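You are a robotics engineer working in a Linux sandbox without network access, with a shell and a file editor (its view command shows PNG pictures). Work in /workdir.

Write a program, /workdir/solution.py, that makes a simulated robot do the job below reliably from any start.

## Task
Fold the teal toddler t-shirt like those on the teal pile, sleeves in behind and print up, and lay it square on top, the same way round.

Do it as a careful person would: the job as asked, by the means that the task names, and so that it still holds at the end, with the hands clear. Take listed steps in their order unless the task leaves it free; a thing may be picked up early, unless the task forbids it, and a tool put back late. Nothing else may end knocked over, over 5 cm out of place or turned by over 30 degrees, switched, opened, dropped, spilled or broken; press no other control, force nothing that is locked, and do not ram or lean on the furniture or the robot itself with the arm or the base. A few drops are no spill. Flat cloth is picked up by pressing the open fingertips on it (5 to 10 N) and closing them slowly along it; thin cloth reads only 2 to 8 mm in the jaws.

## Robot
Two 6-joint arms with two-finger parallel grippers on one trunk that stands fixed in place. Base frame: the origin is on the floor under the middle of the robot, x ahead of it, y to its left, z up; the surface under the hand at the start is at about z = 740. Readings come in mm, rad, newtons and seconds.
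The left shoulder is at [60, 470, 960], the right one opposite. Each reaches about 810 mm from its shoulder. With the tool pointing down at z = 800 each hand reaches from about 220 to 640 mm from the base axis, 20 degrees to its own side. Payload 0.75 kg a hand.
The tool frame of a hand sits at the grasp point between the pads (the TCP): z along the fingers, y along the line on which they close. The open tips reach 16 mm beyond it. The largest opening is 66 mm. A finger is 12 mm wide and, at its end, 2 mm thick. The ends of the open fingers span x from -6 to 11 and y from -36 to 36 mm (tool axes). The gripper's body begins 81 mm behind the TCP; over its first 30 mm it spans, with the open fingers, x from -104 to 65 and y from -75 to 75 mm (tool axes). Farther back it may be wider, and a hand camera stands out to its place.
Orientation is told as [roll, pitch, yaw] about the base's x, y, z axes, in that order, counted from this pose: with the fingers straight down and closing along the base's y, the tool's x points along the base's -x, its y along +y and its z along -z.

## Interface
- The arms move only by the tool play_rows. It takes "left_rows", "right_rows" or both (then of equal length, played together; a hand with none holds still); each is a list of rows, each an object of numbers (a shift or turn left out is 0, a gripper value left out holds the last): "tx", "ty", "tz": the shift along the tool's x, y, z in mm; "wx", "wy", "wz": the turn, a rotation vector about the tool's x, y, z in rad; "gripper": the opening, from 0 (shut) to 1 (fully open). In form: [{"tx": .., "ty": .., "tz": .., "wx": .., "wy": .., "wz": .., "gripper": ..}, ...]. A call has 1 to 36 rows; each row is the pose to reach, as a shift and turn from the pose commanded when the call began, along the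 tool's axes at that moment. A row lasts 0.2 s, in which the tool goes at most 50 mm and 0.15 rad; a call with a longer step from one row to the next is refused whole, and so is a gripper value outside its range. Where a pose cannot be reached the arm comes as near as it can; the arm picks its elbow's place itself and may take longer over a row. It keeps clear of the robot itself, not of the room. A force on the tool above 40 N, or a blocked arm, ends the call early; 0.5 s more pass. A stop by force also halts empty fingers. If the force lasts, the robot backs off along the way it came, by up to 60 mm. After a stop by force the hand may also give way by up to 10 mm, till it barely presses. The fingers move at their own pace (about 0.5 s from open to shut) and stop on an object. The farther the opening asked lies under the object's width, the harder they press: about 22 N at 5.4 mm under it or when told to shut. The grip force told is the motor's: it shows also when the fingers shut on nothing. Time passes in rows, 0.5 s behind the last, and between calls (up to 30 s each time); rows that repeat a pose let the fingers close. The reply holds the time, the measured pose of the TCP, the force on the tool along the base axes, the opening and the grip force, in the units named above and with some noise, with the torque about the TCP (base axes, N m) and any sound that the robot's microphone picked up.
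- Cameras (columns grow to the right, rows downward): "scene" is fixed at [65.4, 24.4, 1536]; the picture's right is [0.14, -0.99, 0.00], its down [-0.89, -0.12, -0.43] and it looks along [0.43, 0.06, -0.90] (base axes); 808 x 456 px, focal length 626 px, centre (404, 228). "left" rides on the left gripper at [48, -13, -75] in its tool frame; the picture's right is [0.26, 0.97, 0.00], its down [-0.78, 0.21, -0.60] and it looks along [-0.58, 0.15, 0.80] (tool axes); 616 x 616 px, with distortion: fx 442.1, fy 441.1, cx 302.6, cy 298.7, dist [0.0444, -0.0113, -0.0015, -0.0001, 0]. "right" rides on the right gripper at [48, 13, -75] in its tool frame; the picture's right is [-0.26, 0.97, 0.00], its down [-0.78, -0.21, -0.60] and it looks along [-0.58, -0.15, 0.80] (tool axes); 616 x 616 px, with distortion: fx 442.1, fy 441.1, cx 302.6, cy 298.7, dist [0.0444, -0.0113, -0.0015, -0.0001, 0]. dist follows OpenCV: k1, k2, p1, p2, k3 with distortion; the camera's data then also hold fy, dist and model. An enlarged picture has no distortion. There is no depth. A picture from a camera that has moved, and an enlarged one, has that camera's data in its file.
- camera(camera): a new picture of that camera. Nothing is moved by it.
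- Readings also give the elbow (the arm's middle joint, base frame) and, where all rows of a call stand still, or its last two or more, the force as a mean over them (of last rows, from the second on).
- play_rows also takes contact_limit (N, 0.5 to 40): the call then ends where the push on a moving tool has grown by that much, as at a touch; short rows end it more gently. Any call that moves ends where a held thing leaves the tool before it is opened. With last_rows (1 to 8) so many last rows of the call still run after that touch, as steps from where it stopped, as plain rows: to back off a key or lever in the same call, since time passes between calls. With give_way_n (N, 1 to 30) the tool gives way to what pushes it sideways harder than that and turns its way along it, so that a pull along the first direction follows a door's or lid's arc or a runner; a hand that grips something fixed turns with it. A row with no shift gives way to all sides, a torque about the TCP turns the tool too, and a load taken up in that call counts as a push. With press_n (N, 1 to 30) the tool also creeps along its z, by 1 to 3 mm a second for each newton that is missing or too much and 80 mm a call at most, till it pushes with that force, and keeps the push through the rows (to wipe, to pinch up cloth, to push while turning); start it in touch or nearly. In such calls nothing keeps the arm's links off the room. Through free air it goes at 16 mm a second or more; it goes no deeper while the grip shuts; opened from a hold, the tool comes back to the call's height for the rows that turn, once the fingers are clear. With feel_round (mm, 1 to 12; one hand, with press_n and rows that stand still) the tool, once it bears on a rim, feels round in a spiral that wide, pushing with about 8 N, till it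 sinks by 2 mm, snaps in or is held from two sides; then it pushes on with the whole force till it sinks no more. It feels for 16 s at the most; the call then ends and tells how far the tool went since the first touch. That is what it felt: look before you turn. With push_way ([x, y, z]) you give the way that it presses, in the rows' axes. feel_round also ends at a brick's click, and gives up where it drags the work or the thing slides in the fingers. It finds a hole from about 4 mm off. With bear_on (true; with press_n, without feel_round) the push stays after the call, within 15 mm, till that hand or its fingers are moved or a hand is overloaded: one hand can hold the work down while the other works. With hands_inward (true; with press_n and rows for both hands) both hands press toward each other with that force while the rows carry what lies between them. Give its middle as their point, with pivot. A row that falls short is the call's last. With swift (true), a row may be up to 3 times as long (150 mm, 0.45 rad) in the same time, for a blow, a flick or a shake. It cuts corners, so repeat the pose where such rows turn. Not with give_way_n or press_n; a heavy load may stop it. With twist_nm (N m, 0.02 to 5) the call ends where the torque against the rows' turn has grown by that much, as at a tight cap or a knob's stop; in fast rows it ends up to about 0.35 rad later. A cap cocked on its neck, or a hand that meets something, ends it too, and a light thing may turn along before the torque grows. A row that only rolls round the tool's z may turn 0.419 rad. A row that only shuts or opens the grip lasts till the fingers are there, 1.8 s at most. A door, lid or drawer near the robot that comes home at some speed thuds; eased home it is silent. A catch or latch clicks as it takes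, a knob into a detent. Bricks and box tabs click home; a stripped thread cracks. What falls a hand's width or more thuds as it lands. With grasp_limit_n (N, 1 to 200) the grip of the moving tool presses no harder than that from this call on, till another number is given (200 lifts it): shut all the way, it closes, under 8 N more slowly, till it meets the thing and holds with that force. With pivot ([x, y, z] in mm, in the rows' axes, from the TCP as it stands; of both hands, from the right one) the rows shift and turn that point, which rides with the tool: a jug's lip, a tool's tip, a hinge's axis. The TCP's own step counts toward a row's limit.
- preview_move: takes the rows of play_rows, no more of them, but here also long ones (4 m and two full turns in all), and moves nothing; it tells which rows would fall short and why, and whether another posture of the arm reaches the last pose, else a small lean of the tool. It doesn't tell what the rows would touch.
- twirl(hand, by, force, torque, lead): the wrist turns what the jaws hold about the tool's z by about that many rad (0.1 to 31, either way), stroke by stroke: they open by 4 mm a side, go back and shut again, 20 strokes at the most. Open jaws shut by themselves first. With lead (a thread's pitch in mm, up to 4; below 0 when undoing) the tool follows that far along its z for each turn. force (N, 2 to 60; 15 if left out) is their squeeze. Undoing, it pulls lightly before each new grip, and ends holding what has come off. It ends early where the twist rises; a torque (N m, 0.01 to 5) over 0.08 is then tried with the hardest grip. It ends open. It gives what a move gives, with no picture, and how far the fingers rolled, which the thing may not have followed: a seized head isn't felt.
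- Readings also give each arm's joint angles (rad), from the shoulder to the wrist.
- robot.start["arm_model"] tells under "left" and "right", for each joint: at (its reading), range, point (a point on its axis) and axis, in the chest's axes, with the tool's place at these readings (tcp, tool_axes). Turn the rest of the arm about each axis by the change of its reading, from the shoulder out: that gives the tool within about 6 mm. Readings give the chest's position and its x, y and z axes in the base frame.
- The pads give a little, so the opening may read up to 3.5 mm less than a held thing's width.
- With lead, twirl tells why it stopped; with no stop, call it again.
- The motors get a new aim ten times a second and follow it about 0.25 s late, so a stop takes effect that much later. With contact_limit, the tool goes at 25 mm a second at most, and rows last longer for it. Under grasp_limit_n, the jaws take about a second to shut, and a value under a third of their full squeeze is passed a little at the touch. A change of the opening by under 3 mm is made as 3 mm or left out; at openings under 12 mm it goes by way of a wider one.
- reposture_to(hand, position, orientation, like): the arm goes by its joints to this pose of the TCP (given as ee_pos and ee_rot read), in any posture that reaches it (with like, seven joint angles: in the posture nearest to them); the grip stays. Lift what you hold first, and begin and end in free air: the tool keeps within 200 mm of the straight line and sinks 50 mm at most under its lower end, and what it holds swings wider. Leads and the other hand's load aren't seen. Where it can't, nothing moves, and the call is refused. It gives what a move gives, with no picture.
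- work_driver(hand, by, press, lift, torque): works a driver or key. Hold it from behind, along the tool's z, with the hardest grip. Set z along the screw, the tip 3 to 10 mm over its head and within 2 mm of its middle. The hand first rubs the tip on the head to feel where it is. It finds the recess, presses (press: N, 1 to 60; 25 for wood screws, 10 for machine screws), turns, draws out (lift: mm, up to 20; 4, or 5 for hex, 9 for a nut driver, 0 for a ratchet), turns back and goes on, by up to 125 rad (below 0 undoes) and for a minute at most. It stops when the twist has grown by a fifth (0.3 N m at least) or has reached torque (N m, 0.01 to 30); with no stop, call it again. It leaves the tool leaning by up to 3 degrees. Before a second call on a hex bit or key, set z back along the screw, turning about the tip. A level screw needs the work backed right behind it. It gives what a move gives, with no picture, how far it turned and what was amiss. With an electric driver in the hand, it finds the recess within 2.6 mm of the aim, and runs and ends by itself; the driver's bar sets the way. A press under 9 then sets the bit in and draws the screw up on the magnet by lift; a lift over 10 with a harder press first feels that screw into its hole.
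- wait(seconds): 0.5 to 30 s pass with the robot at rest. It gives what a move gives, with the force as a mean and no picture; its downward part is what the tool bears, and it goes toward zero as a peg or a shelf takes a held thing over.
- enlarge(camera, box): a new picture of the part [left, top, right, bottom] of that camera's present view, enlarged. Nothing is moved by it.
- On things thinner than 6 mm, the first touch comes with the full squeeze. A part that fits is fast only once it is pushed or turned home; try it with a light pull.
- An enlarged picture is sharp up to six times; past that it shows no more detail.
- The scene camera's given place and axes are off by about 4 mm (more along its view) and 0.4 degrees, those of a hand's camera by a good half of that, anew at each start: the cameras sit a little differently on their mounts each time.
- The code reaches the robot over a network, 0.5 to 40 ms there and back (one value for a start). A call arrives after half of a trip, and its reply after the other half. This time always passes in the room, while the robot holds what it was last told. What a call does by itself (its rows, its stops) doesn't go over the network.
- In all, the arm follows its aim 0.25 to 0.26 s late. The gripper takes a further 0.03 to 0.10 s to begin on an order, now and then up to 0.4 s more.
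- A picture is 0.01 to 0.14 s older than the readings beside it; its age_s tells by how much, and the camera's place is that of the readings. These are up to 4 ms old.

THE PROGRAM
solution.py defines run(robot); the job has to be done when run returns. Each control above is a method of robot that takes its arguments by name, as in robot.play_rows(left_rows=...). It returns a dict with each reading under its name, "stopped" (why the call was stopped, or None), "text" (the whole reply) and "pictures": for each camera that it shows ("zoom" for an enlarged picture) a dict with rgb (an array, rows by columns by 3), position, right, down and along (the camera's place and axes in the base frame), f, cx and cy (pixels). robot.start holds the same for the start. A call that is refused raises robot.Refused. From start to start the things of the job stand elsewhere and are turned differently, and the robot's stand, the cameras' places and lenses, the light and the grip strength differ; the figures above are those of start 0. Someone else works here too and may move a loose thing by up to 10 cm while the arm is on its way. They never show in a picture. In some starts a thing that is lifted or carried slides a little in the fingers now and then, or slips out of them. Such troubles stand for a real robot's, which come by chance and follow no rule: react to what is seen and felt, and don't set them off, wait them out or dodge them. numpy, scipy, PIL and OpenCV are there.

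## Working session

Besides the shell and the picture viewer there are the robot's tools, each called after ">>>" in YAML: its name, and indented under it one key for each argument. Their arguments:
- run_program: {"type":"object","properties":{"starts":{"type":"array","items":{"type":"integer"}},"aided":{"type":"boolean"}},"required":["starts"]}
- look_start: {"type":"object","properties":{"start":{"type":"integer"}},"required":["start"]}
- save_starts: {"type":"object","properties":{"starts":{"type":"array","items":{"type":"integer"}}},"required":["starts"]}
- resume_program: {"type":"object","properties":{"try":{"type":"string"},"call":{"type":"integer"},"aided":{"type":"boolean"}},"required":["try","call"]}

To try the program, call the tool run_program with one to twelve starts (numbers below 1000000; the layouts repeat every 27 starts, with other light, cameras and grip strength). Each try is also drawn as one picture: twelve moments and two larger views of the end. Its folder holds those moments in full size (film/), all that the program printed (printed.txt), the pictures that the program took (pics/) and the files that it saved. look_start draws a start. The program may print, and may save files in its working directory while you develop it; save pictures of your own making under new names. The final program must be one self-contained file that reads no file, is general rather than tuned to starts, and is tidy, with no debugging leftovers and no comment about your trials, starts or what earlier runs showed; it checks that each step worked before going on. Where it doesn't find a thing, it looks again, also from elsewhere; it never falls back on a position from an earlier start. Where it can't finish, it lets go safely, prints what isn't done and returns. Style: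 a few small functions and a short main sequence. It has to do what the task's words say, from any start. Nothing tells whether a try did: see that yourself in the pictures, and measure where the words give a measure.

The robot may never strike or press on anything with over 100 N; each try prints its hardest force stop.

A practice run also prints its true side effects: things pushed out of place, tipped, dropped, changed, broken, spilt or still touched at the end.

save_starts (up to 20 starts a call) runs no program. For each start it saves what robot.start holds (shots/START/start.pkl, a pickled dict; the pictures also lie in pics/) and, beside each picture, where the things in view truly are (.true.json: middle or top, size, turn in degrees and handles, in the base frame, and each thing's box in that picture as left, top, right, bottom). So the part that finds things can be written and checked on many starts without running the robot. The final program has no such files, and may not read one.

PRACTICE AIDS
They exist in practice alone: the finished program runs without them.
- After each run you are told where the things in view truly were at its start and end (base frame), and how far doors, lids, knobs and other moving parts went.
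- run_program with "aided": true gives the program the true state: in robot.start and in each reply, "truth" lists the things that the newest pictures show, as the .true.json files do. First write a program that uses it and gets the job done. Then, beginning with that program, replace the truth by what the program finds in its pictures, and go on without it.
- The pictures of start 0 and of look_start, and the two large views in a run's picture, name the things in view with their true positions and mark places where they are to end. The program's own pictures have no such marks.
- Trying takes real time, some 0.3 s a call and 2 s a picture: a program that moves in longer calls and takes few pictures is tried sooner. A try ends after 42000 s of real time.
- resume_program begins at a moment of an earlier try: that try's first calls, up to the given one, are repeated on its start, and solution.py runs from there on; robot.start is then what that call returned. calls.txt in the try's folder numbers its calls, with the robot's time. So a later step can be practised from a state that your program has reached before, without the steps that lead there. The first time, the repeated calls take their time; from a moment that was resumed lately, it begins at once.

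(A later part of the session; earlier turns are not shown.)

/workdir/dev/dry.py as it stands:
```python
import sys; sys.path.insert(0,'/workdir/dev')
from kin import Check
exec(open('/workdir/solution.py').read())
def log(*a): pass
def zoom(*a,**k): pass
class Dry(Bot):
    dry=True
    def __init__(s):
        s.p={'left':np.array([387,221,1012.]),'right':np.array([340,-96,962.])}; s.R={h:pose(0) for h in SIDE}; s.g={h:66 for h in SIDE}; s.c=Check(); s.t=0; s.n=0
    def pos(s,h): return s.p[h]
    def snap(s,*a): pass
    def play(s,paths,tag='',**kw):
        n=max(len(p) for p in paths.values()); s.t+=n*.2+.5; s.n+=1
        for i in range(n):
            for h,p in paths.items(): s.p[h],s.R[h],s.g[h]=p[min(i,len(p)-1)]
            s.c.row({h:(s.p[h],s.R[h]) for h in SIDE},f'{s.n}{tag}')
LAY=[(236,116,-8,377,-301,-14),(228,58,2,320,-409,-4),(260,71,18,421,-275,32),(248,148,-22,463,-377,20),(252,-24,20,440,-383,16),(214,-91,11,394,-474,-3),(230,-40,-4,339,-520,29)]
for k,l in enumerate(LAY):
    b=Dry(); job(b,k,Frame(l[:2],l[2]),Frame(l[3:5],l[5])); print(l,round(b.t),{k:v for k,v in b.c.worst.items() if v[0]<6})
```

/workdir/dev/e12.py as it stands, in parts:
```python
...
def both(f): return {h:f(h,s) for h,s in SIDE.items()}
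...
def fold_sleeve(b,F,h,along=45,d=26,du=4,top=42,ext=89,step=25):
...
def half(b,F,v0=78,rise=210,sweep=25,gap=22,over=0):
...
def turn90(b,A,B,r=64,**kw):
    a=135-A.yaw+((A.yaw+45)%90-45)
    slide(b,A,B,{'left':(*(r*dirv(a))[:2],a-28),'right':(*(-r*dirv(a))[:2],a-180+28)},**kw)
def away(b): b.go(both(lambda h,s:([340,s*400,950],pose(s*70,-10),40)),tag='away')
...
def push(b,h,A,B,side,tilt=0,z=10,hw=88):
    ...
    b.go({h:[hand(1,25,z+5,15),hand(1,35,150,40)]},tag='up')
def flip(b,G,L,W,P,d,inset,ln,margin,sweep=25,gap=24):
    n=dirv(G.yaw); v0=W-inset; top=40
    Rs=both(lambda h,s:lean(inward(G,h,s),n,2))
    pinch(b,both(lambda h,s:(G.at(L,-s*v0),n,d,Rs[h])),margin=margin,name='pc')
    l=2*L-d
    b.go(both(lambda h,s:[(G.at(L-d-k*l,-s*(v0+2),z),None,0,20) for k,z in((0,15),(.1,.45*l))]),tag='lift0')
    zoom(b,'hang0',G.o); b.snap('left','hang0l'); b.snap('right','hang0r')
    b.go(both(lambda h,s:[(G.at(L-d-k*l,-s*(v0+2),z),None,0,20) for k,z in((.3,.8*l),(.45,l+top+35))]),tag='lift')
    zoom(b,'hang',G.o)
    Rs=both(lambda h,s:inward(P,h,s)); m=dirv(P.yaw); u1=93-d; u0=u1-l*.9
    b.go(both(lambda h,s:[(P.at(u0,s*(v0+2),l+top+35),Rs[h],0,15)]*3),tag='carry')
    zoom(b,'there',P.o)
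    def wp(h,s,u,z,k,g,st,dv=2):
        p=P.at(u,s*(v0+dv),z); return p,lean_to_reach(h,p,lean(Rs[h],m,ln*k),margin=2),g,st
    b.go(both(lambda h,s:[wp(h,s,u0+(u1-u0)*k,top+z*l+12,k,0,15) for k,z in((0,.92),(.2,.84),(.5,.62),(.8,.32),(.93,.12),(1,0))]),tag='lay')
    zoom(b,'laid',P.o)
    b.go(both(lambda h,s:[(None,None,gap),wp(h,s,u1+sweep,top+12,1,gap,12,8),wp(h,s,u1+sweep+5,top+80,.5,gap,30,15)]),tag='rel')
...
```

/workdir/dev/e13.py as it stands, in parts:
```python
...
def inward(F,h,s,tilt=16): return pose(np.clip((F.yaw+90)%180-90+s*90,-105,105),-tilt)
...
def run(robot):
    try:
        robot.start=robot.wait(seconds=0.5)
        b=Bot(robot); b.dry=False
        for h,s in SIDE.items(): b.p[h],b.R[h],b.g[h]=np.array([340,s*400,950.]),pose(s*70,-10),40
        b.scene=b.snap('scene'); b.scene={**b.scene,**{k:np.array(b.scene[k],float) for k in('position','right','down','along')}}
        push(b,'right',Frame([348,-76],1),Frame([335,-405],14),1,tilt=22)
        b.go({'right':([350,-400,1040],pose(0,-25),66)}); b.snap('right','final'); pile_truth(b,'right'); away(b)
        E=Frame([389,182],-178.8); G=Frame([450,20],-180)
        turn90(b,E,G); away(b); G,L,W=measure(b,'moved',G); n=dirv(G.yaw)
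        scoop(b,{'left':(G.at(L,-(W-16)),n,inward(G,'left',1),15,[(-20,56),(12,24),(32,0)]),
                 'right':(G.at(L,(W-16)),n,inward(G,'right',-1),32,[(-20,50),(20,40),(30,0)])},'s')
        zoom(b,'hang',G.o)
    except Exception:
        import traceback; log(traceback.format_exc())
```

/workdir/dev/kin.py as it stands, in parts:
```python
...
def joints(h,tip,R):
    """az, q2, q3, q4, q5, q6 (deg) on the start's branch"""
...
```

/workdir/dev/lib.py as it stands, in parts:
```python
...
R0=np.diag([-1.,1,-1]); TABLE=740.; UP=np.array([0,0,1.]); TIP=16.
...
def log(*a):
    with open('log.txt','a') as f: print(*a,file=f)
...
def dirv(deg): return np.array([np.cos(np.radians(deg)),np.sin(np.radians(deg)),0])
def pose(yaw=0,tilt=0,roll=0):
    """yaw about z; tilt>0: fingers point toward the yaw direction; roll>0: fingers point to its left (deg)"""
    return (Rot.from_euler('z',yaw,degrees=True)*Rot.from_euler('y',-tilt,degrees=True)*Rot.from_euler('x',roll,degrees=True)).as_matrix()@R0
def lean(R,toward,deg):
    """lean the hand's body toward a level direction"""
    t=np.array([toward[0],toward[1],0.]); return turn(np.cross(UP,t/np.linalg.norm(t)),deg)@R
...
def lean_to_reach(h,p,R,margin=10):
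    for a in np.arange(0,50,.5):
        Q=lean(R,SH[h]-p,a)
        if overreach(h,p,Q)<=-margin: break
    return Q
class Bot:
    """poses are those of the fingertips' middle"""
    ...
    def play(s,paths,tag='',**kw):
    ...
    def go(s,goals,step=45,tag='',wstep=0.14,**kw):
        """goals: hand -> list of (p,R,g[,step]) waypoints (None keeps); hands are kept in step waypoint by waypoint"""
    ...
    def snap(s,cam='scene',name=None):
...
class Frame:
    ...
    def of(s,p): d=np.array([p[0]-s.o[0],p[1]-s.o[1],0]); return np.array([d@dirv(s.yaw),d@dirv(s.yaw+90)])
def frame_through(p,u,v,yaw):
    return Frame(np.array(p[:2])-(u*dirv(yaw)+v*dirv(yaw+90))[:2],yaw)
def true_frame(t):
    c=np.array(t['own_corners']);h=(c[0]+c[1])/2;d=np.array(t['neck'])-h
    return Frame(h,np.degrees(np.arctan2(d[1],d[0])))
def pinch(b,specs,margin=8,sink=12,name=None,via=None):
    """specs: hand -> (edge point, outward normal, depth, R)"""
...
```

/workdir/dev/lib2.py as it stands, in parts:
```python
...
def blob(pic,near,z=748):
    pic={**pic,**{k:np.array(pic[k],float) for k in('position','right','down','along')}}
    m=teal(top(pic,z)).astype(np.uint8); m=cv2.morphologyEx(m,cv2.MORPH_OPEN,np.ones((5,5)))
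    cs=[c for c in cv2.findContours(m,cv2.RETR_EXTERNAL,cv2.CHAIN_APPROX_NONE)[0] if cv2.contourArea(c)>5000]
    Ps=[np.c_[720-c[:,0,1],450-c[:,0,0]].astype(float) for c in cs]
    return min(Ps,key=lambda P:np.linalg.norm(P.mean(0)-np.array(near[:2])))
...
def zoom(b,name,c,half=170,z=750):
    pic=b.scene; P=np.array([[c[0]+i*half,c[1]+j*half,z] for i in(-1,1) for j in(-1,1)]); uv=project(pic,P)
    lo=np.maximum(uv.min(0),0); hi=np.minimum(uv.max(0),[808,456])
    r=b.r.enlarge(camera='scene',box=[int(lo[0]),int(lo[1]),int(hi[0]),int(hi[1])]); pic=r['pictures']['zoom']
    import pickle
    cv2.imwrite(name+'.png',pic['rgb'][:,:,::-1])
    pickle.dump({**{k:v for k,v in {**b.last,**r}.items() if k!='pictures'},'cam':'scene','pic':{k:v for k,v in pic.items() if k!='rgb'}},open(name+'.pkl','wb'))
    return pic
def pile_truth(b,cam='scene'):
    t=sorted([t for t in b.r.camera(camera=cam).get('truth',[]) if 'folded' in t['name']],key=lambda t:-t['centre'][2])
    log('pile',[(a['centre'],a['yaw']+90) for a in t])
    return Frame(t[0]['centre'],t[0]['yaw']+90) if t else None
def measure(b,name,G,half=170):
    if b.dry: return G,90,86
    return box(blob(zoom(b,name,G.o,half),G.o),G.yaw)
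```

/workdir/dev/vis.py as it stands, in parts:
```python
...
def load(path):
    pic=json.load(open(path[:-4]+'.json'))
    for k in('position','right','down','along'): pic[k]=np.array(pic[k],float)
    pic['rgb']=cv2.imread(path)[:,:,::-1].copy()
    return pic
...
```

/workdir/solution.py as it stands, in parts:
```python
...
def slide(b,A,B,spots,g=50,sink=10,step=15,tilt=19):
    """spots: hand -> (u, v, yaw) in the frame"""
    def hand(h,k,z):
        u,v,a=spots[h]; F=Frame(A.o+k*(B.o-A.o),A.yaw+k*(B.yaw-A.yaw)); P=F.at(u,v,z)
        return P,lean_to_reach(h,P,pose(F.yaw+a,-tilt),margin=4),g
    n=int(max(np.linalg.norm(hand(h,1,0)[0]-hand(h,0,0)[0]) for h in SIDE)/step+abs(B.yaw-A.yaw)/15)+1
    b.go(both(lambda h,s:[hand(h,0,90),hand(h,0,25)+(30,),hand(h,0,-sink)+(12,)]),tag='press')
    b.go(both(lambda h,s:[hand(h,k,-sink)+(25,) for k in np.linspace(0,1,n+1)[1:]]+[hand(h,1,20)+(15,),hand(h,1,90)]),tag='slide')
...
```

>>> resume_program:
  try: "018_start40"
  call: 36
  aided: true

```text
start 40: the program ran to its end; ended at 114 s after 15 calls; force stops 0; side effects: none; picture: runs/022_start40/film.png
truly, at the start (base frame, mm): teal toddler t-shirt middle [460.0, 15.0, 742.0], its own corners (two of the hem, then the upper outer ends) [[256.0, -137.0, 742.0], [254.0, 164.0, 742.0], [559.0, 246.0, 743.0], [562.0, -214.0, 743.0]], the middle of its top edge [640.0, 16.0, 742.0], 100% lying open; folded teal t-shirt middle [333.0, -415.0, 770.0], turned -75.0 degrees; folded teal t-shirt middle [336.0, -405.0, 750.0], turned -77.0 degrees
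truly, at the end (base frame, mm): teal toddler t-shirt middle [448.0, 23.0, 751.0], its own corners (two of the hem, then the upper outer ends) [[358.0, 83.0, 756.0], [355.0, -37.0, 756.0], [434.0, 49.0, 752.0], [422.0, -6.0, 749.0]], the middle of its top edge [353.0, 34.0, 742.0], 29% lying open; folded teal t-shirt middle [352.0, -394.0, 770.0], turned -81.0 degrees; folded teal t-shirt middle [357.0, -389.0, 750.0], turned -82.0 degrees
```

```bash
cd /workdir; cut -c1-170 runs/022_start40/log.txt | grep -v away | tail -n +11; python3 dev/grid.py 022 40 moved,sl0,sl1,sl2,sl3,hang,sr0,sr1,sr2,sr3 5 310 160
```

```text
box [445.  26.] -184.3 L 189 W 183
SHORT press t=114.5 left cmd=[363. 108. 737.] err=[-4.8 36.5 98.9] rerr=[ 0.9  1.6 -1.6] F=[-6.8, 7.7, 1.9] gap=54.0 gf=0.0  right hand out of reach, approached as far as
SHORT press t=114.5 right cmd=[346. -43. 743.] err=[  1.  -52.5 103.1] rerr=[-1.4  4.8  3.1] F=[-4.3, -9.6, 1.6] gap=47.8 gf=0.0  right hand out of reach, approached as f
Traceback (most recent call last):
  File "solution.py", line 242, in run
    scoop(b,{'left':(G.at(L,-(W-16)),n,inward(G,'left',1),15,[(-20,56),(12,24),(32,0)]),
    ~~~~~^^^^^^^^^^^^^^^^^^^^^^^^^^^^^^^^^^^^^^^^^^^^^^^^^^^^^^^^^^^^^^^^^^^^^^^^^^^^^^^
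  File "solution.py", line 224, in scoop
    b.go({h:[at(h,*specs[h][4][0],70),at(h,*specs[h][4][0],14)+(25,),at(h,*specs[h][4][0],-10)+(10,)] for h in specs},tag='press')
    ~~~~^^^^^^^^^^^^^^^^^^^^^^^^^^^^^^^^^^^^^^^^^^^^^^^^^^^^^^^^^^^^^^^^^^^^^^^^^^^^^^^^^^^^^^^^^^^^^^^^^^^^^^^^^^^^^^^^^^^^^^^^^^
  File "solution.py", line 77, in go
    return s.play(paths,tag,**kw)
           ~~~~~~^^^^^^^^^^^^^^^^
  File "solution.py", line 57, in play
    raise RuntimeError(tag)
RuntimeError: press
```

View /workdir/m.png

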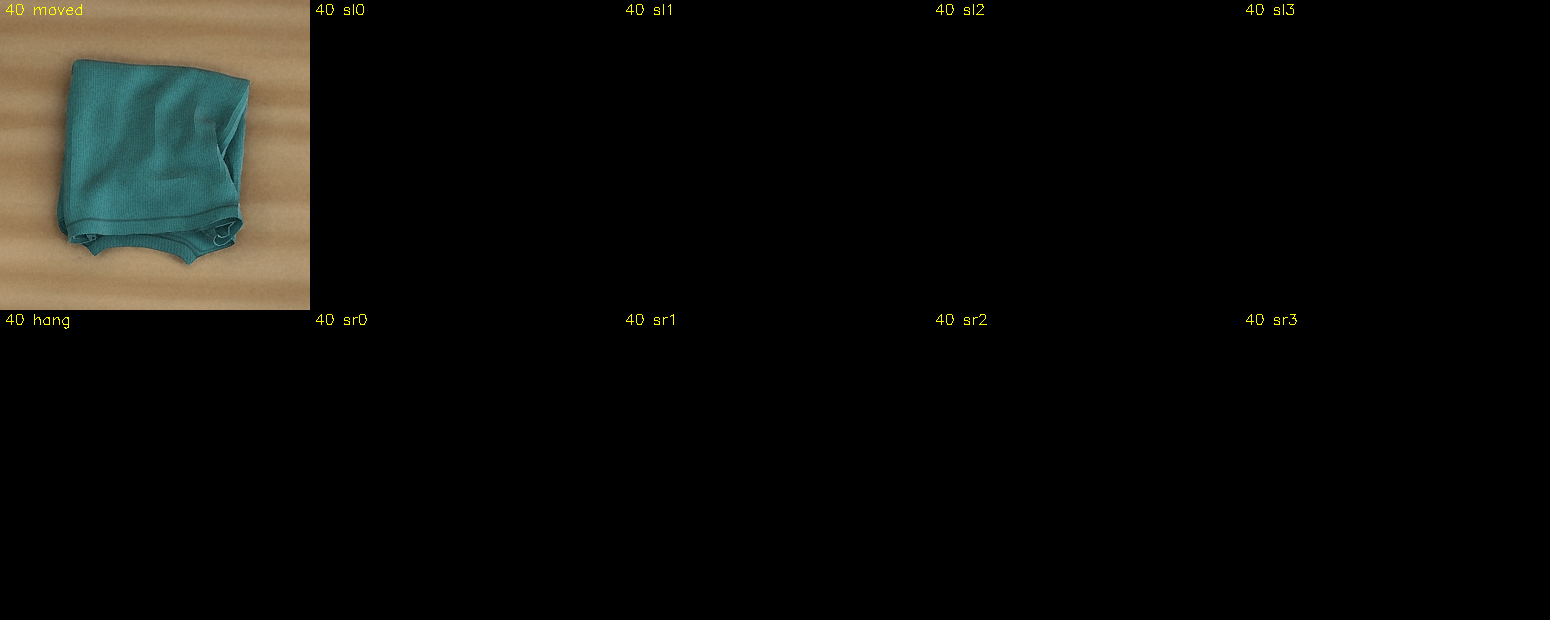

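```bash
cd /workdir; grep -o "hand out of reach.*" runs/022_start40/log.txt | head -1; grep -i -h -A3 "short\|reach" runs/022_start40/printed.txt | head; python3 - <<'E'
import sys; sys.path.insert(0,'dev')
from kin import *
exec(open('dev/lib.py').read())
import pickle
m=pickle.load(open('shots/0/start.pkl','rb'))['arm_model']['right']; print(np.degrees(m['range']).round())
for x in(346,420):
  for lam in(0,15,25,32,45):
    for t in(16,8):
      R=lean(pose(-94,-t),[-1,0],lam); print(x,lam,t,[joints('right',np.array([x,-45,z]),R).round() for z in(745,840)])
E
```

```text
hand out of reach, approached as far as the arm can: row 8 (row 8: joint 6 at its end (1 is at the shoulder); short by 11.0 mm and 0.035 rad)
[[-175.  175.]
 [-104.   70.]
 [   0.    0.]
 [   2.  178.]
 [-175.  175.]
 [-105.  126.]
 [-175.  175.]]
346 0 16 [array([ 52.,  40.,  81.,  15.,  36., 135.]), array([ 52.,  29.,  78.,  12.,  48., 139.])]
346 0 8 [array([ 54.,  43.,  73.,   6.,  46., 145.]), array([ 54.,  33.,  70.,   5.,  59., 146.])]
346 15 16 [array([ 58.,  37.,  89., -13.,  21., 161.]), array([ 58.,  25.,  87.,  -8.,  34., 156.])]
346 15 8 [array([ 60.,  39.,  82., -17.,  34., 166.]), array([ 60.,  29.,  80., -13.,  46., 161.])]
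346 25 16 [array([  62.,   37.,   94.,  -52.,   18., -161.]), array([ 62.,  24.,  92., -31.,  29., 176.])]
346 25 8 [array([  64.,   39.,   87.,  -40.,   30., -171.]), array([ 64.,  27.,  85., -30.,  41., 176.])]
346 32 16 [array([  65.,   37.,   96.,  -77.,   22., -136.]), array([  65.,   24.,   95.,  -50.,   28., -165.])]
346 32 8 [array([  67.,   39.,   89.,  -57.,   31., -154.]), array([  67.,   27.,   88.,  -43.,   40., -171.])]
346 45 16 [array([  70.,   41.,   98., -100.,   34., -112.]), array([  70.,   26.,  100.,  -81.,   34., -136.])]
346 45 8 [array([  71.,   42.,   92.,  -81.,   39., -129.]), array([  71.,   29.,   93.,  -67.,   43., -148.])]
420 0 16 [array([ 46.,  47.,  65.,  15.,  45., 130.]), array([ 46.,  38.,  63.,  12.,  56., 134.])]
420 0 8 [array([ 48.,  51.,  57.,   6.,  55., 139.]), array([ 48.,  42.,  53.,   5.,  67., 140.])]
420 15 16 [array([ 50.,  43.,  77.,  -4.,  27., 145.]), array([ 50.,  32.,  75.,  -3.,  39., 144.])]
420 15 8 [array([ 53.,  45.,  70., -12.,  38., 154.]), array([ 53.,  36.,  67.,  -9.,  50., 151.])]
420 25 16 [array([ 54.,  41.,  83., -34.,  19., 174.]), array([ 54.,  30.,  82., -21.,  30., 160.])]
420 25 8 [array([ 56.,  44.,  76., -32.,  31., 173.]), array([ 56.,  33.,  74., -24.,  42., 164.])]
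420 32 16 [array([  56.,   42.,   86.,  -64.,   18., -156.]), array([ 56.,  29.,  86., -40.,  26., 177.])]
420 32 8 [array([  58.,   44.,   79.,  -50.,   30., -169.]), array([ 58.,  32.,  79., -38.,  38., 176.])]
420 45 16 [array([  60.,   44.,   90., -102.,   28., -119.]), array([  60.,   30.,   92.,  -79.,   28., -145.])]
420 45 8 [array([  62.,   46.,   84.,  -81.,   35., -138.]), array([  62.,   33.,   85.,  -66.,   38., -157.])]
```

```bash
cd /workdir; python3 - <<'E'
s=open('dev/e13.py').read()
s=s.replace("inward(G,'left',1),15,[(-20,56),(12,24),(32,0)]","inward(G,'left',1),12,[(-20,56),(12,24),(32,0)]").replace("inward(G,'right',-1),32,[(-20,50),(20,40),(30,0)]","inward(G,'right',-1,18),18,[(-20,60),(15,40),(35,0)]")
open('dev/e13.py','w').write(s)
E
cat dev/lib.py dev/lib2.py dev/e13.py > solution.py
```

```text
(no output)
```

>>> resume_program:
  try: "018_start40"
  call: 36
  aided: true

```text
start 40: the program ran to its end; ended at 121 s after 28 calls; force stops 0; side effects: pressed tee is still touched; picture: runs/023_start40/film.png
truly, at the start (base frame, mm): teal toddler t-shirt middle [460.0, 15.0, 742.0], its own corners (two of the hem, then the upper outer ends) [[256.0, -137.0, 742.0], [254.0, 164.0, 742.0], [559.0, 246.0, 743.0], [562.0, -214.0, 743.0]], the middle of its top edge [640.0, 16.0, 742.0], 100% lying open; folded teal t-shirt middle [333.0, -415.0, 770.0], turned -75.0 degrees; folded teal t-shirt middle [336.0, -405.0, 750.0], turned -77.0 degrees
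truly, at the end (base frame, mm): teal toddler t-shirt middle [456.0, 20.0, 760.0], its own corners (two of the hem, then the upper outer ends) [[385.0, 92.0, 805.0], [390.0, -44.0, 803.0], [439.0, 46.0, 755.0], [428.0, -11.0, 756.0]], the middle of its top edge [375.0, 12.0, 771.0], 26% lying open; folded teal t-shirt middle [361.0, -388.0, 750.0], turned -82.0 degrees; folded teal t-shirt middle [356.0, -394.0, 770.0], turned -81.0 degrees
```

```bash
cd /workdir; cut -c1-170 runs/023_start40/log.txt | grep -v away | tail -n +11; python3 dev/grid.py 023 40 moved,sl0,sl1,sl2,sl3,hang,sr0,sr1,sr2,sr3 5 310 160
```

```text
box [445.  26.] -183.7 L 191 W 182
press t=115.5 left cmd=[362. 107. 736.] err=[ 1.4 -0.1 12.1] rerr=[-0.2 -0.4 -0.3] F=[-10.3, 14.8, 20.5] gap=56.4 gf=1.5  
press t=115.5 right cmd=[354. -43. 739.] err=[ 1.7 -1.   8.4] rerr=[-0.3 -0.5  0.2] F=[-7.2, -12.4, 13.0] gap=60.8 gf=0.6  
in t=116.9 left cmd=[379. 106. 732.] err=[ 1.7 -6.7 12.8] rerr=[-1.4 -1.  -0.3] F=[-9.9, 8.7, 11.4] gap=23.0 gf=0.1  
in t=116.9 right cmd=[379. -45. 736.] err=[-5.5  5.1  8.5] rerr=[ 0.6 -0.2  0.8] F=[-12.5, -11.0, 10.9] gap=40.8 gf=1.8  
in t=118.1 left cmd=[387. 105. 730.] err=[ 3.1 -8.7 16.7] rerr=[-1.6 -1.4 -0.2] F=[-9.3, 7.6, 12.9] gap=4.3 gf=32.9  
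in t=118.1 right cmd=[380. -45. 730.] err=[ 1.6  4.9 13.6] rerr=[ 1.  -0.8  0.3] F=[-5.5, -6.9, 12.2] gap=6.5 gf=20.5  
shut t=119.1 left cmd=[387. 105. 730.] err=[ 3.5 -8.5 16.6] rerr=[-1.5 -1.2 -0.2] F=[-4.0, 2.7, 12.9] gap=4.3 gf=33.8  
shut t=119.1 right cmd=[380. -45. 730.] err=[ 1.8  5.  13.6] rerr=[ 1.  -0.8  0.3] F=[-5.1, -6.1, 11.4] gap=6.5 gf=20.3  
lift t=120.8 left cmd=[407. 104. 810.] err=[ -5.3   3.1 -15.7] rerr=[ 1.2  1.2 -0.2] F=[-1.2, 0.7, -7.7] gap=4.3 gf=32.8  
lift t=120.8 right cmd=[400. -46. 810.] err=[ -6.2  -4.6 -19.3] rerr=[-1.8  0.9 -0. ] F=[-0.7, -0.3, -6.5] gap=5.4 gf=32.6  
```

View /workdir/m.png

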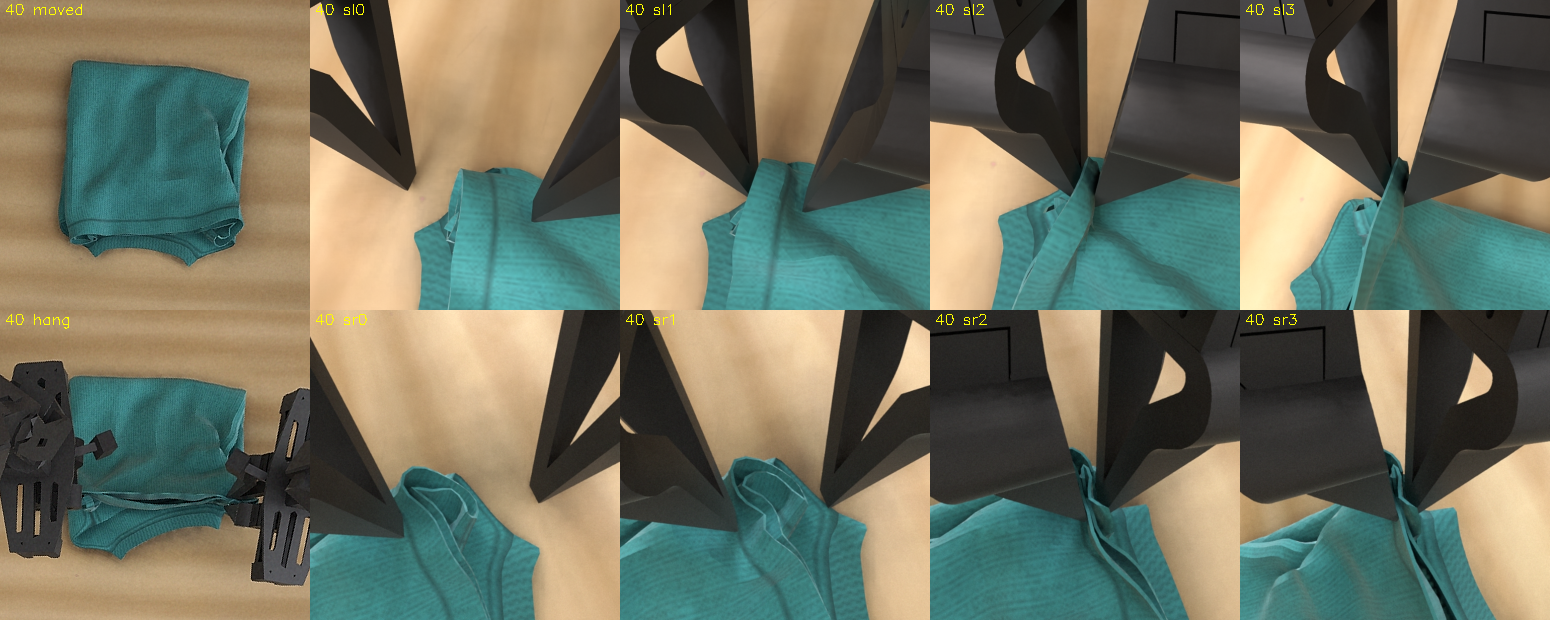

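```bash
cd /workdir; ls runs/023_start40/film; python3 - <<'E'
import cv2,numpy as np,glob
f=cv2.imread('runs/023_start40/film.png'); print(f.shape)
a=cv2.imread('runs/023_start40/sl3.png')[::-1,::-1][200:616,100:516]; b=cv2.imread('runs/023_start40/sr3.png')[::-1,::-1][200:616,100:516]
h=cv2.imread('runs/023_start40/hang.png'); print(h.shape); h=cv2.resize(h,(int(h.shape[1]*832/h.shape[0]),832))
cv2.imwrite('m.png',np.hstack([np.vstack([a,b]),h])[:,:1500])
E
```

```text
00_81s.png
01_84s.png
02_84s.png
03_93s.png
04_93s.png
05_100s.png
06_100s.png
07_109s.png
08_109s.png
09_116s.png
10_116s.png
11_121s.png
(1000, 1280, 3)
(456, 808, 3)
```

View /workdir/m.png

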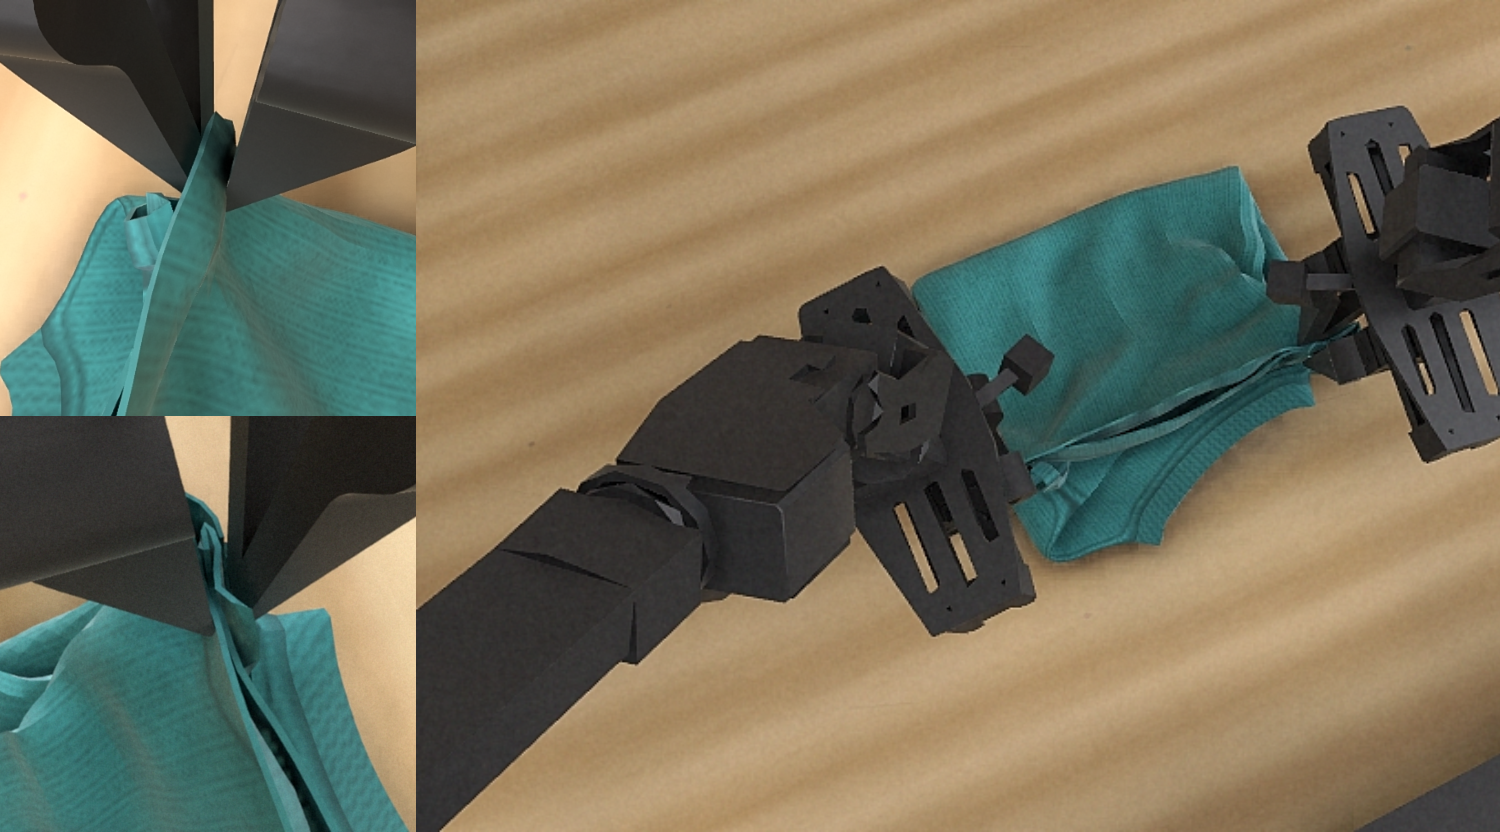

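```bash
cd /workdir; python3 - <<'E'
s=open('dev/e12.py').read()
s=s[:s.index('def flip(')]
s+='''
def scoop(b,specs,lam,prof):
    """specs: hand -> (edge, n, R0); prof: (outer tip's depth, opening)"""
    def at(h,depth,g,z):
        e,n,R=specs[h]; c,s=np.cos(np.radians(lam)),np.sin(np.radians(lam))
        return e-n*depth+z*UP+g/2*(-n*c+UP*s),lean(R,n,lam),g
    b.go({h:[at(h,*prof[0],80),at(h,*prof[0],14)+(25,),at(h,*prof[0],-10)+(10,)] for h in specs},tag='press')
    for h in specs: b.snap(h,'s'+h[0]+'0')
    b.go({h:at(h,*prof[1],-10)+(8,) for h in specs},tag='in')
    for h in specs: b.snap(h,'s'+h[0]+'1')
    path={h:[at(h,*(np.array(prof[1])*(1-k)+k*np.array(prof[2])),-10) for k in(.25,.5,.75,1,1,1)] for h in specs}
    b.play(path,tag='shut')
def half_n(b,F,W,rise=210,short=0,sweep=30,gap=22):
    d=26; v=W-8; u=388.2-(v-61.6)*.416; a=22.6
    ns=both(lambda h,s:dirv(F.yaw+s*a))
    pinch(b,both(lambda h,s:(F.at(u,s*v),ns[h],d,lean_to_reach(h,F.at(u-10,s*v),pose(F.yaw+s*(90+a),-26)))),name='sh')
    ug,vg=u-d*.923,v-d*.384+2; u0=ug-10
    def wp(h,s,u,z,k,g,st,dv=0):
        P=F.at(u,s*(vg+dv),z); return P,lean_to_reach(h,P,pose(F.yaw+s*(90+a*k),-22-4*k)),g,st
    b.go(both(lambda h,s:[wp(h,s,uu,z,k,0,st) for uu,z,k,st in((ug,12,1,25),(u0,70,.7,25),(u0,rise,0,20))]),tag='raise')
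    b.snap('scene','raised')
    hem=u0-(457-rise)
    if not b.dry: log('hem',hem,[F.of(c) for c in b.shirt['own_corners'][:2]])
    u1=hem+d-short
    b.go(both(lambda h,s:[wp(h,s,u0+(u1-u0)*k,z,-k,0,20) for k,z in((.1,175),(.3,150),(.6,112),(.85,62),(1,22))]),tag='over')
    b.go(both(lambda h,s:[(None,None,gap),wp(h,s,u1-sweep,20,-1,gap,15,12),wp(h,s,u1-sweep,80,-1,gap,45,12),wp(h,s,u1,150,0,gap,45,250)]),tag='rel')
    return Frame(F.at(hem+85,0),F.yaw+180)
def lay(b,G,P,l,ug,u1,vg,Rat,drag):
    """hanging length l, grip at (ug, vg) of G; ends with the grip at u1 of P"""
    top=41; f=np.sign(np.cos(np.radians(G.yaw)))
    def wp(h,s,F,u,z,k,st):
        p=F.at(u,s*vg*(f if F is G else 1),z); return p,lean_to_reach(h,p,Rat(h,s,k),2),0,st
    b.go(both(lambda h,s:[wp(h,s,G,ug-k*l,z,kk,20) for k,z,kk in((0,15,0),(.1,.45*l,.2))]),tag='lift0')
    zoom(b,'hang0',G.o); b.snap('left','sl3'); b.snap('right','sr3')
    b.go(both(lambda h,s:[wp(h,s,G,ug-k*l,z,kk,20) for k,z,kk in((.3,.8*l,.4),(.45,l+top+40,.5))]),tag='lift')
    u0=u1-l-drag
    b.go(both(lambda h,s:[wp(h,s,P,u0,l+top+40,.5,15)]*3),tag='carry')
    zoom(b,'there',P.o)
    b.go(both(lambda h,s:[wp(h,s,P,u0+(u1-u0)*k,top+z*l+12,.5+k/2,15) for k,z in((0,.92),(.2,.8),(.5,.56),(.8,.27),(.93,.1),(1,0))]),tag='lay')
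    zoom(b,'laid',P.o)
def flip(b,G,L,W,P,lam,prof,ln,drag):
    n=dirv(G.yaw); v0=W-16; d=prof[2][0]
    scoop(b,both(lambda h,s:(G.at(L,-s*v0),n,inward(G,h,s))),lam,prof)
    Rat=lambda h,s,k:lean(inward(G if k<.45 else P,h,s),dirv(P.yaw),-lam*(1-2*k) if k<.5 else ln*(2*k-1))
    u1=94-d; lay(b,G,P,2*L-d,L-d,u1,v0+2,Rat,drag)
    def wp(h,s,u,z,dv,st):
        p=P.at(u,s*(v0+dv),41+z); return p,lean_to_reach(h,p,Rat(h,s,1),2),24,st
    b.go(both(lambda h,s:[(None,None,24),wp(h,s,u1+d,12,8,12),wp(h,s,u1+d+5,80,15,30)]),tag='rel')
def carry(b,G,L,W,P,lam,prof,inset,diag,drag):
    d=prof[2][0]
    scoop(b,both(lambda h,s:(G.at(L-inset,s*W),dirv(G.yaw+s*(90-diag)),pose(G.yaw-s*diag))),lam,prof)
    def Rat(h,s,k):
        a=(G if k<.45 else P).yaw; return lean(pose(a-s*diag),dirv(a+s*(90-diag)),lam)
    du,dv=d*np.sin(np.radians(diag)),d*np.cos(np.radians(diag))
    u1=94-inset-du; lay(b,G,P,2*L-inset-du,L-inset-du,u1,W-dv+4,Rat,drag)
    def wp(h,s,k,z,st):
        p=P.at(u1+k*du,s*(W-dv+k*dv),41+z); return p,lean_to_reach(h,p,Rat(h,s,1),2),24,st
    b.go(both(lambda h,s:[(None,None,24),wp(h,s,1.2,14,12),wp(h,s,1.5,80,30)]),tag='rel')
P1=[(-20,60),(15,40),(35,0)]; P2=[(-20,66),(25,56),(30,0)]; P3=[(-20,66),(20,50),(42,0)]
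S1=[(-18,56),(10,36),(28,0)]; S2=[(-18,60),(18,46),(26,0)]
VAR=[(0,18,P1,0,5),(0,18,P2,18,5),(10,18,P1,18,15),(10,18,P2,0,15),(10,19,P3,18,5),(0,19,P3,0,15),
     (0,22,S1,28,0,5),(0,30,S2,28,0,15),(10,30,S1,34,0,5),(10,22,S2,34,0,15),(0,25,S1,20,20,5),(10,25,S2,20,20,15)]
def job(b,k,F,pile=None):
    h='right'; V=VAR[k]
    b.go({'left':([380,330,930],pose(0),40),'right':([350,-400,1040],pose(0,-25),66)})
    if not b.dry: b.snap(h,'pile'); pile=pile_truth(b,h)
    for h in('left','right'):
        fold_sleeve(b,F,h); b.snap('scene',h+'end')
    W=87
    if not b.dry:
        F=frame_through(b.shirt['neck'],385,0,F.yaw); Q=np.array([F.of(p) for p in blob(b.snap('scene'),F.at(100,0),745)])
        m=(Q[:,0]>15)&(Q[:,0]<60) if k<6 else (Q[:,0]>320)&(Q[:,0]<365)
        vl,vr=np.median(Q[m&(Q[:,1]>0),1]),np.median(Q[m&(Q[:,1]<0),1]); W=(vl-vr)/2
        F=Frame(F.at(0,(vl+vr)/2),F.yaw); log('strip',vl,vr)
    G=half(b,F,v0=W-12,over=V[0]) if k<6 else half_n(b,F,W,short=V[0])
    G,L,W=measure(b,'half',G)
    M=Frame([385,30],G.yaw-90); turn90(b,G,M)
    away(b); M,L,W=measure(b,'turn1',M)
    E=Frame([405,160],-180) if k<6 else Frame([365,160],0); turn90(b,M,E)
    away(b); E,L,W=measure(b,'turn2',E)
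    P=Frame([340,-140],5); push(b,'right',pile,P,-1); away(b)
    if not b.dry: P=pile_truth(b)
    zoom(b,'ready',P.o)
    (flip if k<6 else carry)(b,E,L,W,P,*V[1:])
    away(b); zoom(b,'placed',P.o)
    push(b,'right',P,pile,1,tilt=22)
    b.go({'right':([350,-400,1040],pose(0,-25),66)}); b.snap('right','final')
def run(robot):
    try:
        b=Bot(robot); b.dry=False; k=STARTS.index(int(os.getcwd().split('start')[-1]))
        b.scene=b.snap('scene'); b.scene={**b.scene,**{k:np.array(b.scene[k],float) for k in('position','right','down','along')}}
        job(b,k,true_frame(b.shirt))
    except Exception:
        import traceback; log(traceback.format_exc()[-600:])
STARTS=[13+27*i for i in range(12)]
'''
open('dev/e14.py','w').write(s)
d=open('dev/dry.py').read()
d=d[:d.index('LAY=')]+'''for k in range(12):
    b=Dry(); job(b,k,Frame((255,14),0),Frame((333,-415),15)); print(k,round(b.t),{k:v for k,v in b.c.worst.items() if v[0]<(25 if 'table' in k else 8)})
'''
open('dev/dry.py','w').write(d)
E
cat dev/lib.py dev/lib2.py dev/e14.py > solution.py; python3 dev/dry.py
```

```text
0 117 {'left q2': (5.0, '6rel'), 'left q5min': (0.4, '28press'), 'left plate': (4.8, '13press'), 'right q2': (2.3, '19slide'), 'right roll': (7.3, '22slide'), 'right plate': (4.8, '13press'), 'hands': (4.8, '18press')}
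1 117 {'left q2': (3.8, '34lay'), 'left q5min': (0.5, '28press'), 'left plate': (4.8, '13press'), 'right q2': (2.3, '19slide'), 'right roll': (7.3, '22slide'), 'right plate': (4.8, '13press'), 'hands': (4.8, '18press')}
2 117 {'left q2': (3.8, '35rel'), 'left q5min': (0.4, '28press'), 'left plate': (4.8, '13press'), 'right q2': (2.3, '19slide'), 'right roll': (7.3, '22slide'), 'right plate': (4.8, '13press'), 'hands': (4.8, '18press')}
3 118 {'left q2': (5.0, '6rel'), 'left q5min': (0.5, '28press'), 'left plate': (4.8, '13press'), 'right q2': (2.3, '19slide'), 'right roll': (7.3, '22slide'), 'right plate': (4.8, '13press'), 'hands': (4.8, '18press')}
4 117 {'left q2': (3.8, '35rel'), 'left q5min': (0.6, '31lift0'), 'left roll': (-349.2, '33carry'), 'left plate': (4.8, '13press'), 'right q2': (2.3, '19slide'), 'right roll': (7.3, '22slide'), 'right plate': (4.8, '13press'), 'hands': (4.8, '18press')}
5 117 {'left q2': (5.0, '6rel'), 'left q5min': (0.6, '31lift0'), 'left roll': (-350.3, '33carry'), 'left plate': (4.8, '13press'), 'right q2': (2.3, '19slide'), 'right roll': (7.3, '22slide'), 'right plate': (4.8, '13press'), 'hands': (4.8, '18press')}
6 117 {'left q2': (2.0, '13press'), 'left table': (7.7, '13press'), 'right q2': (-4.5, '31lift0'), 'right roll': (3.9, '22slide'), 'right table': (-9.2, '13press'), 'hands': (4.8, '19slide'), 'right reach': (-99.0, '30shut')}
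7 117 {'left q2': (2.0, '13press'), 'left table': (7.7, '13press'), 'right q2': (-2.9, '30shut'), 'right roll': (3.9, '22slide'), 'right table': (-9.2, '13press'), 'hands': (4.8, '19slide')}
8 116 {'left q2': (2.0, '13press'), 'left table': (7.7, '13press'), 'right q2': (0.3, '30shut'), 'right roll': (3.9, '22slide'), 'right table': (-9.2, '13press'), 'hands': (4.8, '19slide')}
9 117 {'left q2': (2.0, '13press'), 'left table': (7.7, '13press'), 'right q2': (-2.5, '31lift0'), 'right roll': (3.9, '22slide'), 'right table': (-9.2, '13press'), 'hands': (4.8, '19slide'), 'right reach': (-99.0, '30shut')}
10 117 {'left q2': (2.0, '13press'), 'left table': (7.7, '13press'), 'right q2': (1.7, '13press'), 'right roll': (3.9, '22slide'), 'right table': (-9.2, '13press'), 'hands': (-2.5, '30shut'), 'right reach': (-99.0, '30shut')}
11 118 {'left q2': (2.0, '13press'), 'left table': (7.7, '13press'), 'right q2': (1.7, '13press'), 'right roll': (3.9, '22slide'), 'right table': (-9.2, '13press'), 'hands': (-16.8, '30shut'), 'right reach': (-99.0, '30shut')}
```

```bash
cd /workdir; python3 - <<'E'
s=open('dev/e14.py').read()
s=s.replace("""    W=87
    if not b.dry:
""","""    W=87
    F0=F; F=Frame([275,5],0) if k<6 else Frame([212,0],0)
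    slide(b,F0,F,both(lambda h,s:(250 if k<6 else 90,s*66,s*90)),g=60); away(b); zoom(b,'strip',F.at(190,0),230); b.snap('scene')
    if not b.dry:
""")
s=s.replace("E=Frame([405,160],-180) if k<6 else Frame([365,160],0)","E=Frame([440,105],-180) if k<6 else Frame([340,120],0)")
s=s.replace("P=Frame([340,-140],5)","P=Frame([350,-160],5)")
s=s.replace("scoop(b,both(lambda h,s:(G.at(L,-s*v0),n,inward(G,h,s))),lam,prof)","scoop(b,both(lambda h,s:(G.at(L,-s*v0),n,inward(G,h,s,13-5*s))),lam,prof)")
s=s.replace("Rat=lambda h,s,k:lean(inward(G if k<.45 else P,h,s),","Rat=lambda h,s,k:lean(inward(G if k<.45 else P,h,s,13-5*s*(1-2*k)),")
s=s.replace("(0,25,S1,20,20,5),(10,25,S2,20,20,15)","(0,30,S1,20,15,5),(10,33,S2,20,15,15)").replace("(0,22,S1,28,0,5)","(0,24,S1,28,0,5)").replace("(10,22,S2,34,0,15)","(10,24,S2,34,0,15)")
open('dev/e14.py','w').write(s)
E
cat dev/lib.py dev/lib2.py dev/e14.py > solution.py; sed -i "s/v\[0\]<(25 if 'table' in k else 8)/v[0]<(25 if 'table' in k else 14 if 'q5min' in k else 3 if 'q2' in k else 4.7)/" dev/dry.py; python3 dev/dry.py
```

```text
0 124 {'right q2': (2.4, '25slide'), 'right table': (24.0, '33shut'), 'hands': (3.3, '21press')}
1 125 {'right q2': (2.4, '25slide'), 'right table': (24.0, '33shut'), 'hands': (3.3, '21press')}
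2 124 {'right q2': (2.4, '25slide'), 'right table': (24.0, '33shut'), 'hands': (3.3, '21press')}
3 125 {'right q2': (2.4, '25slide'), 'right table': (24.0, '33shut'), 'hands': (3.3, '21press')}
4 124 {'right q2': (2.4, '25slide'), 'right table': (22.4, '33shut'), 'hands': (3.3, '21press')}
5 125 {'right q2': (2.4, '25slide'), 'right table': (22.4, '33shut'), 'hands': (3.3, '21press')}
6 123 {'right q2': (2.4, '21press'), 'right roll': (3.7, '25slide'), 'right plate': (2.2, '25slide')}
7 124 {'right q2': (2.4, '21press'), 'right roll': (3.7, '25slide'), 'right plate': (2.2, '25slide')}
8 123 {'right q2': (2.4, '21press'), 'right roll': (3.7, '25slide'), 'right plate': (2.2, '25slide')}
9 123 {'right q2': (2.4, '21press'), 'right roll': (3.7, '25slide'), 'right plate': (2.2, '25slide')}
10 123 {'right q2': (2.4, '21press'), 'right roll': (3.7, '25slide'), 'right plate': (2.2, '25slide')}
11 124 {'right q2': (2.4, '21press'), 'right roll': (3.7, '25slide'), 'right plate': (2.2, '25slide')}
```

```bash
cd /workdir; sed -i 's/Frame(\[340,120\],0)/Frame([358,110],0)/; s/M=Frame(\[385,30\]/M=Frame([385,15]/' dev/e14.py; cat dev/lib.py dev/lib2.py dev/e14.py > solution.py; python3 dev/dry.py | sed -n '1p;7,12p'
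```

```text
0 124 {'right q2': (2.3, '22slide'), 'right table': (24.0, '33shut'), 'hands': (3.3, '21press')}
6 123 {'right q2': (2.4, '21press')}
7 123 {'right q2': (2.4, '21press')}
8 122 {'right q2': (2.4, '21press')}
9 123 {'right q2': (2.4, '21press')}
10 123 {'right q2': (2.4, '21press')}
11 123 {'right q2': (2.4, '21press')}
```

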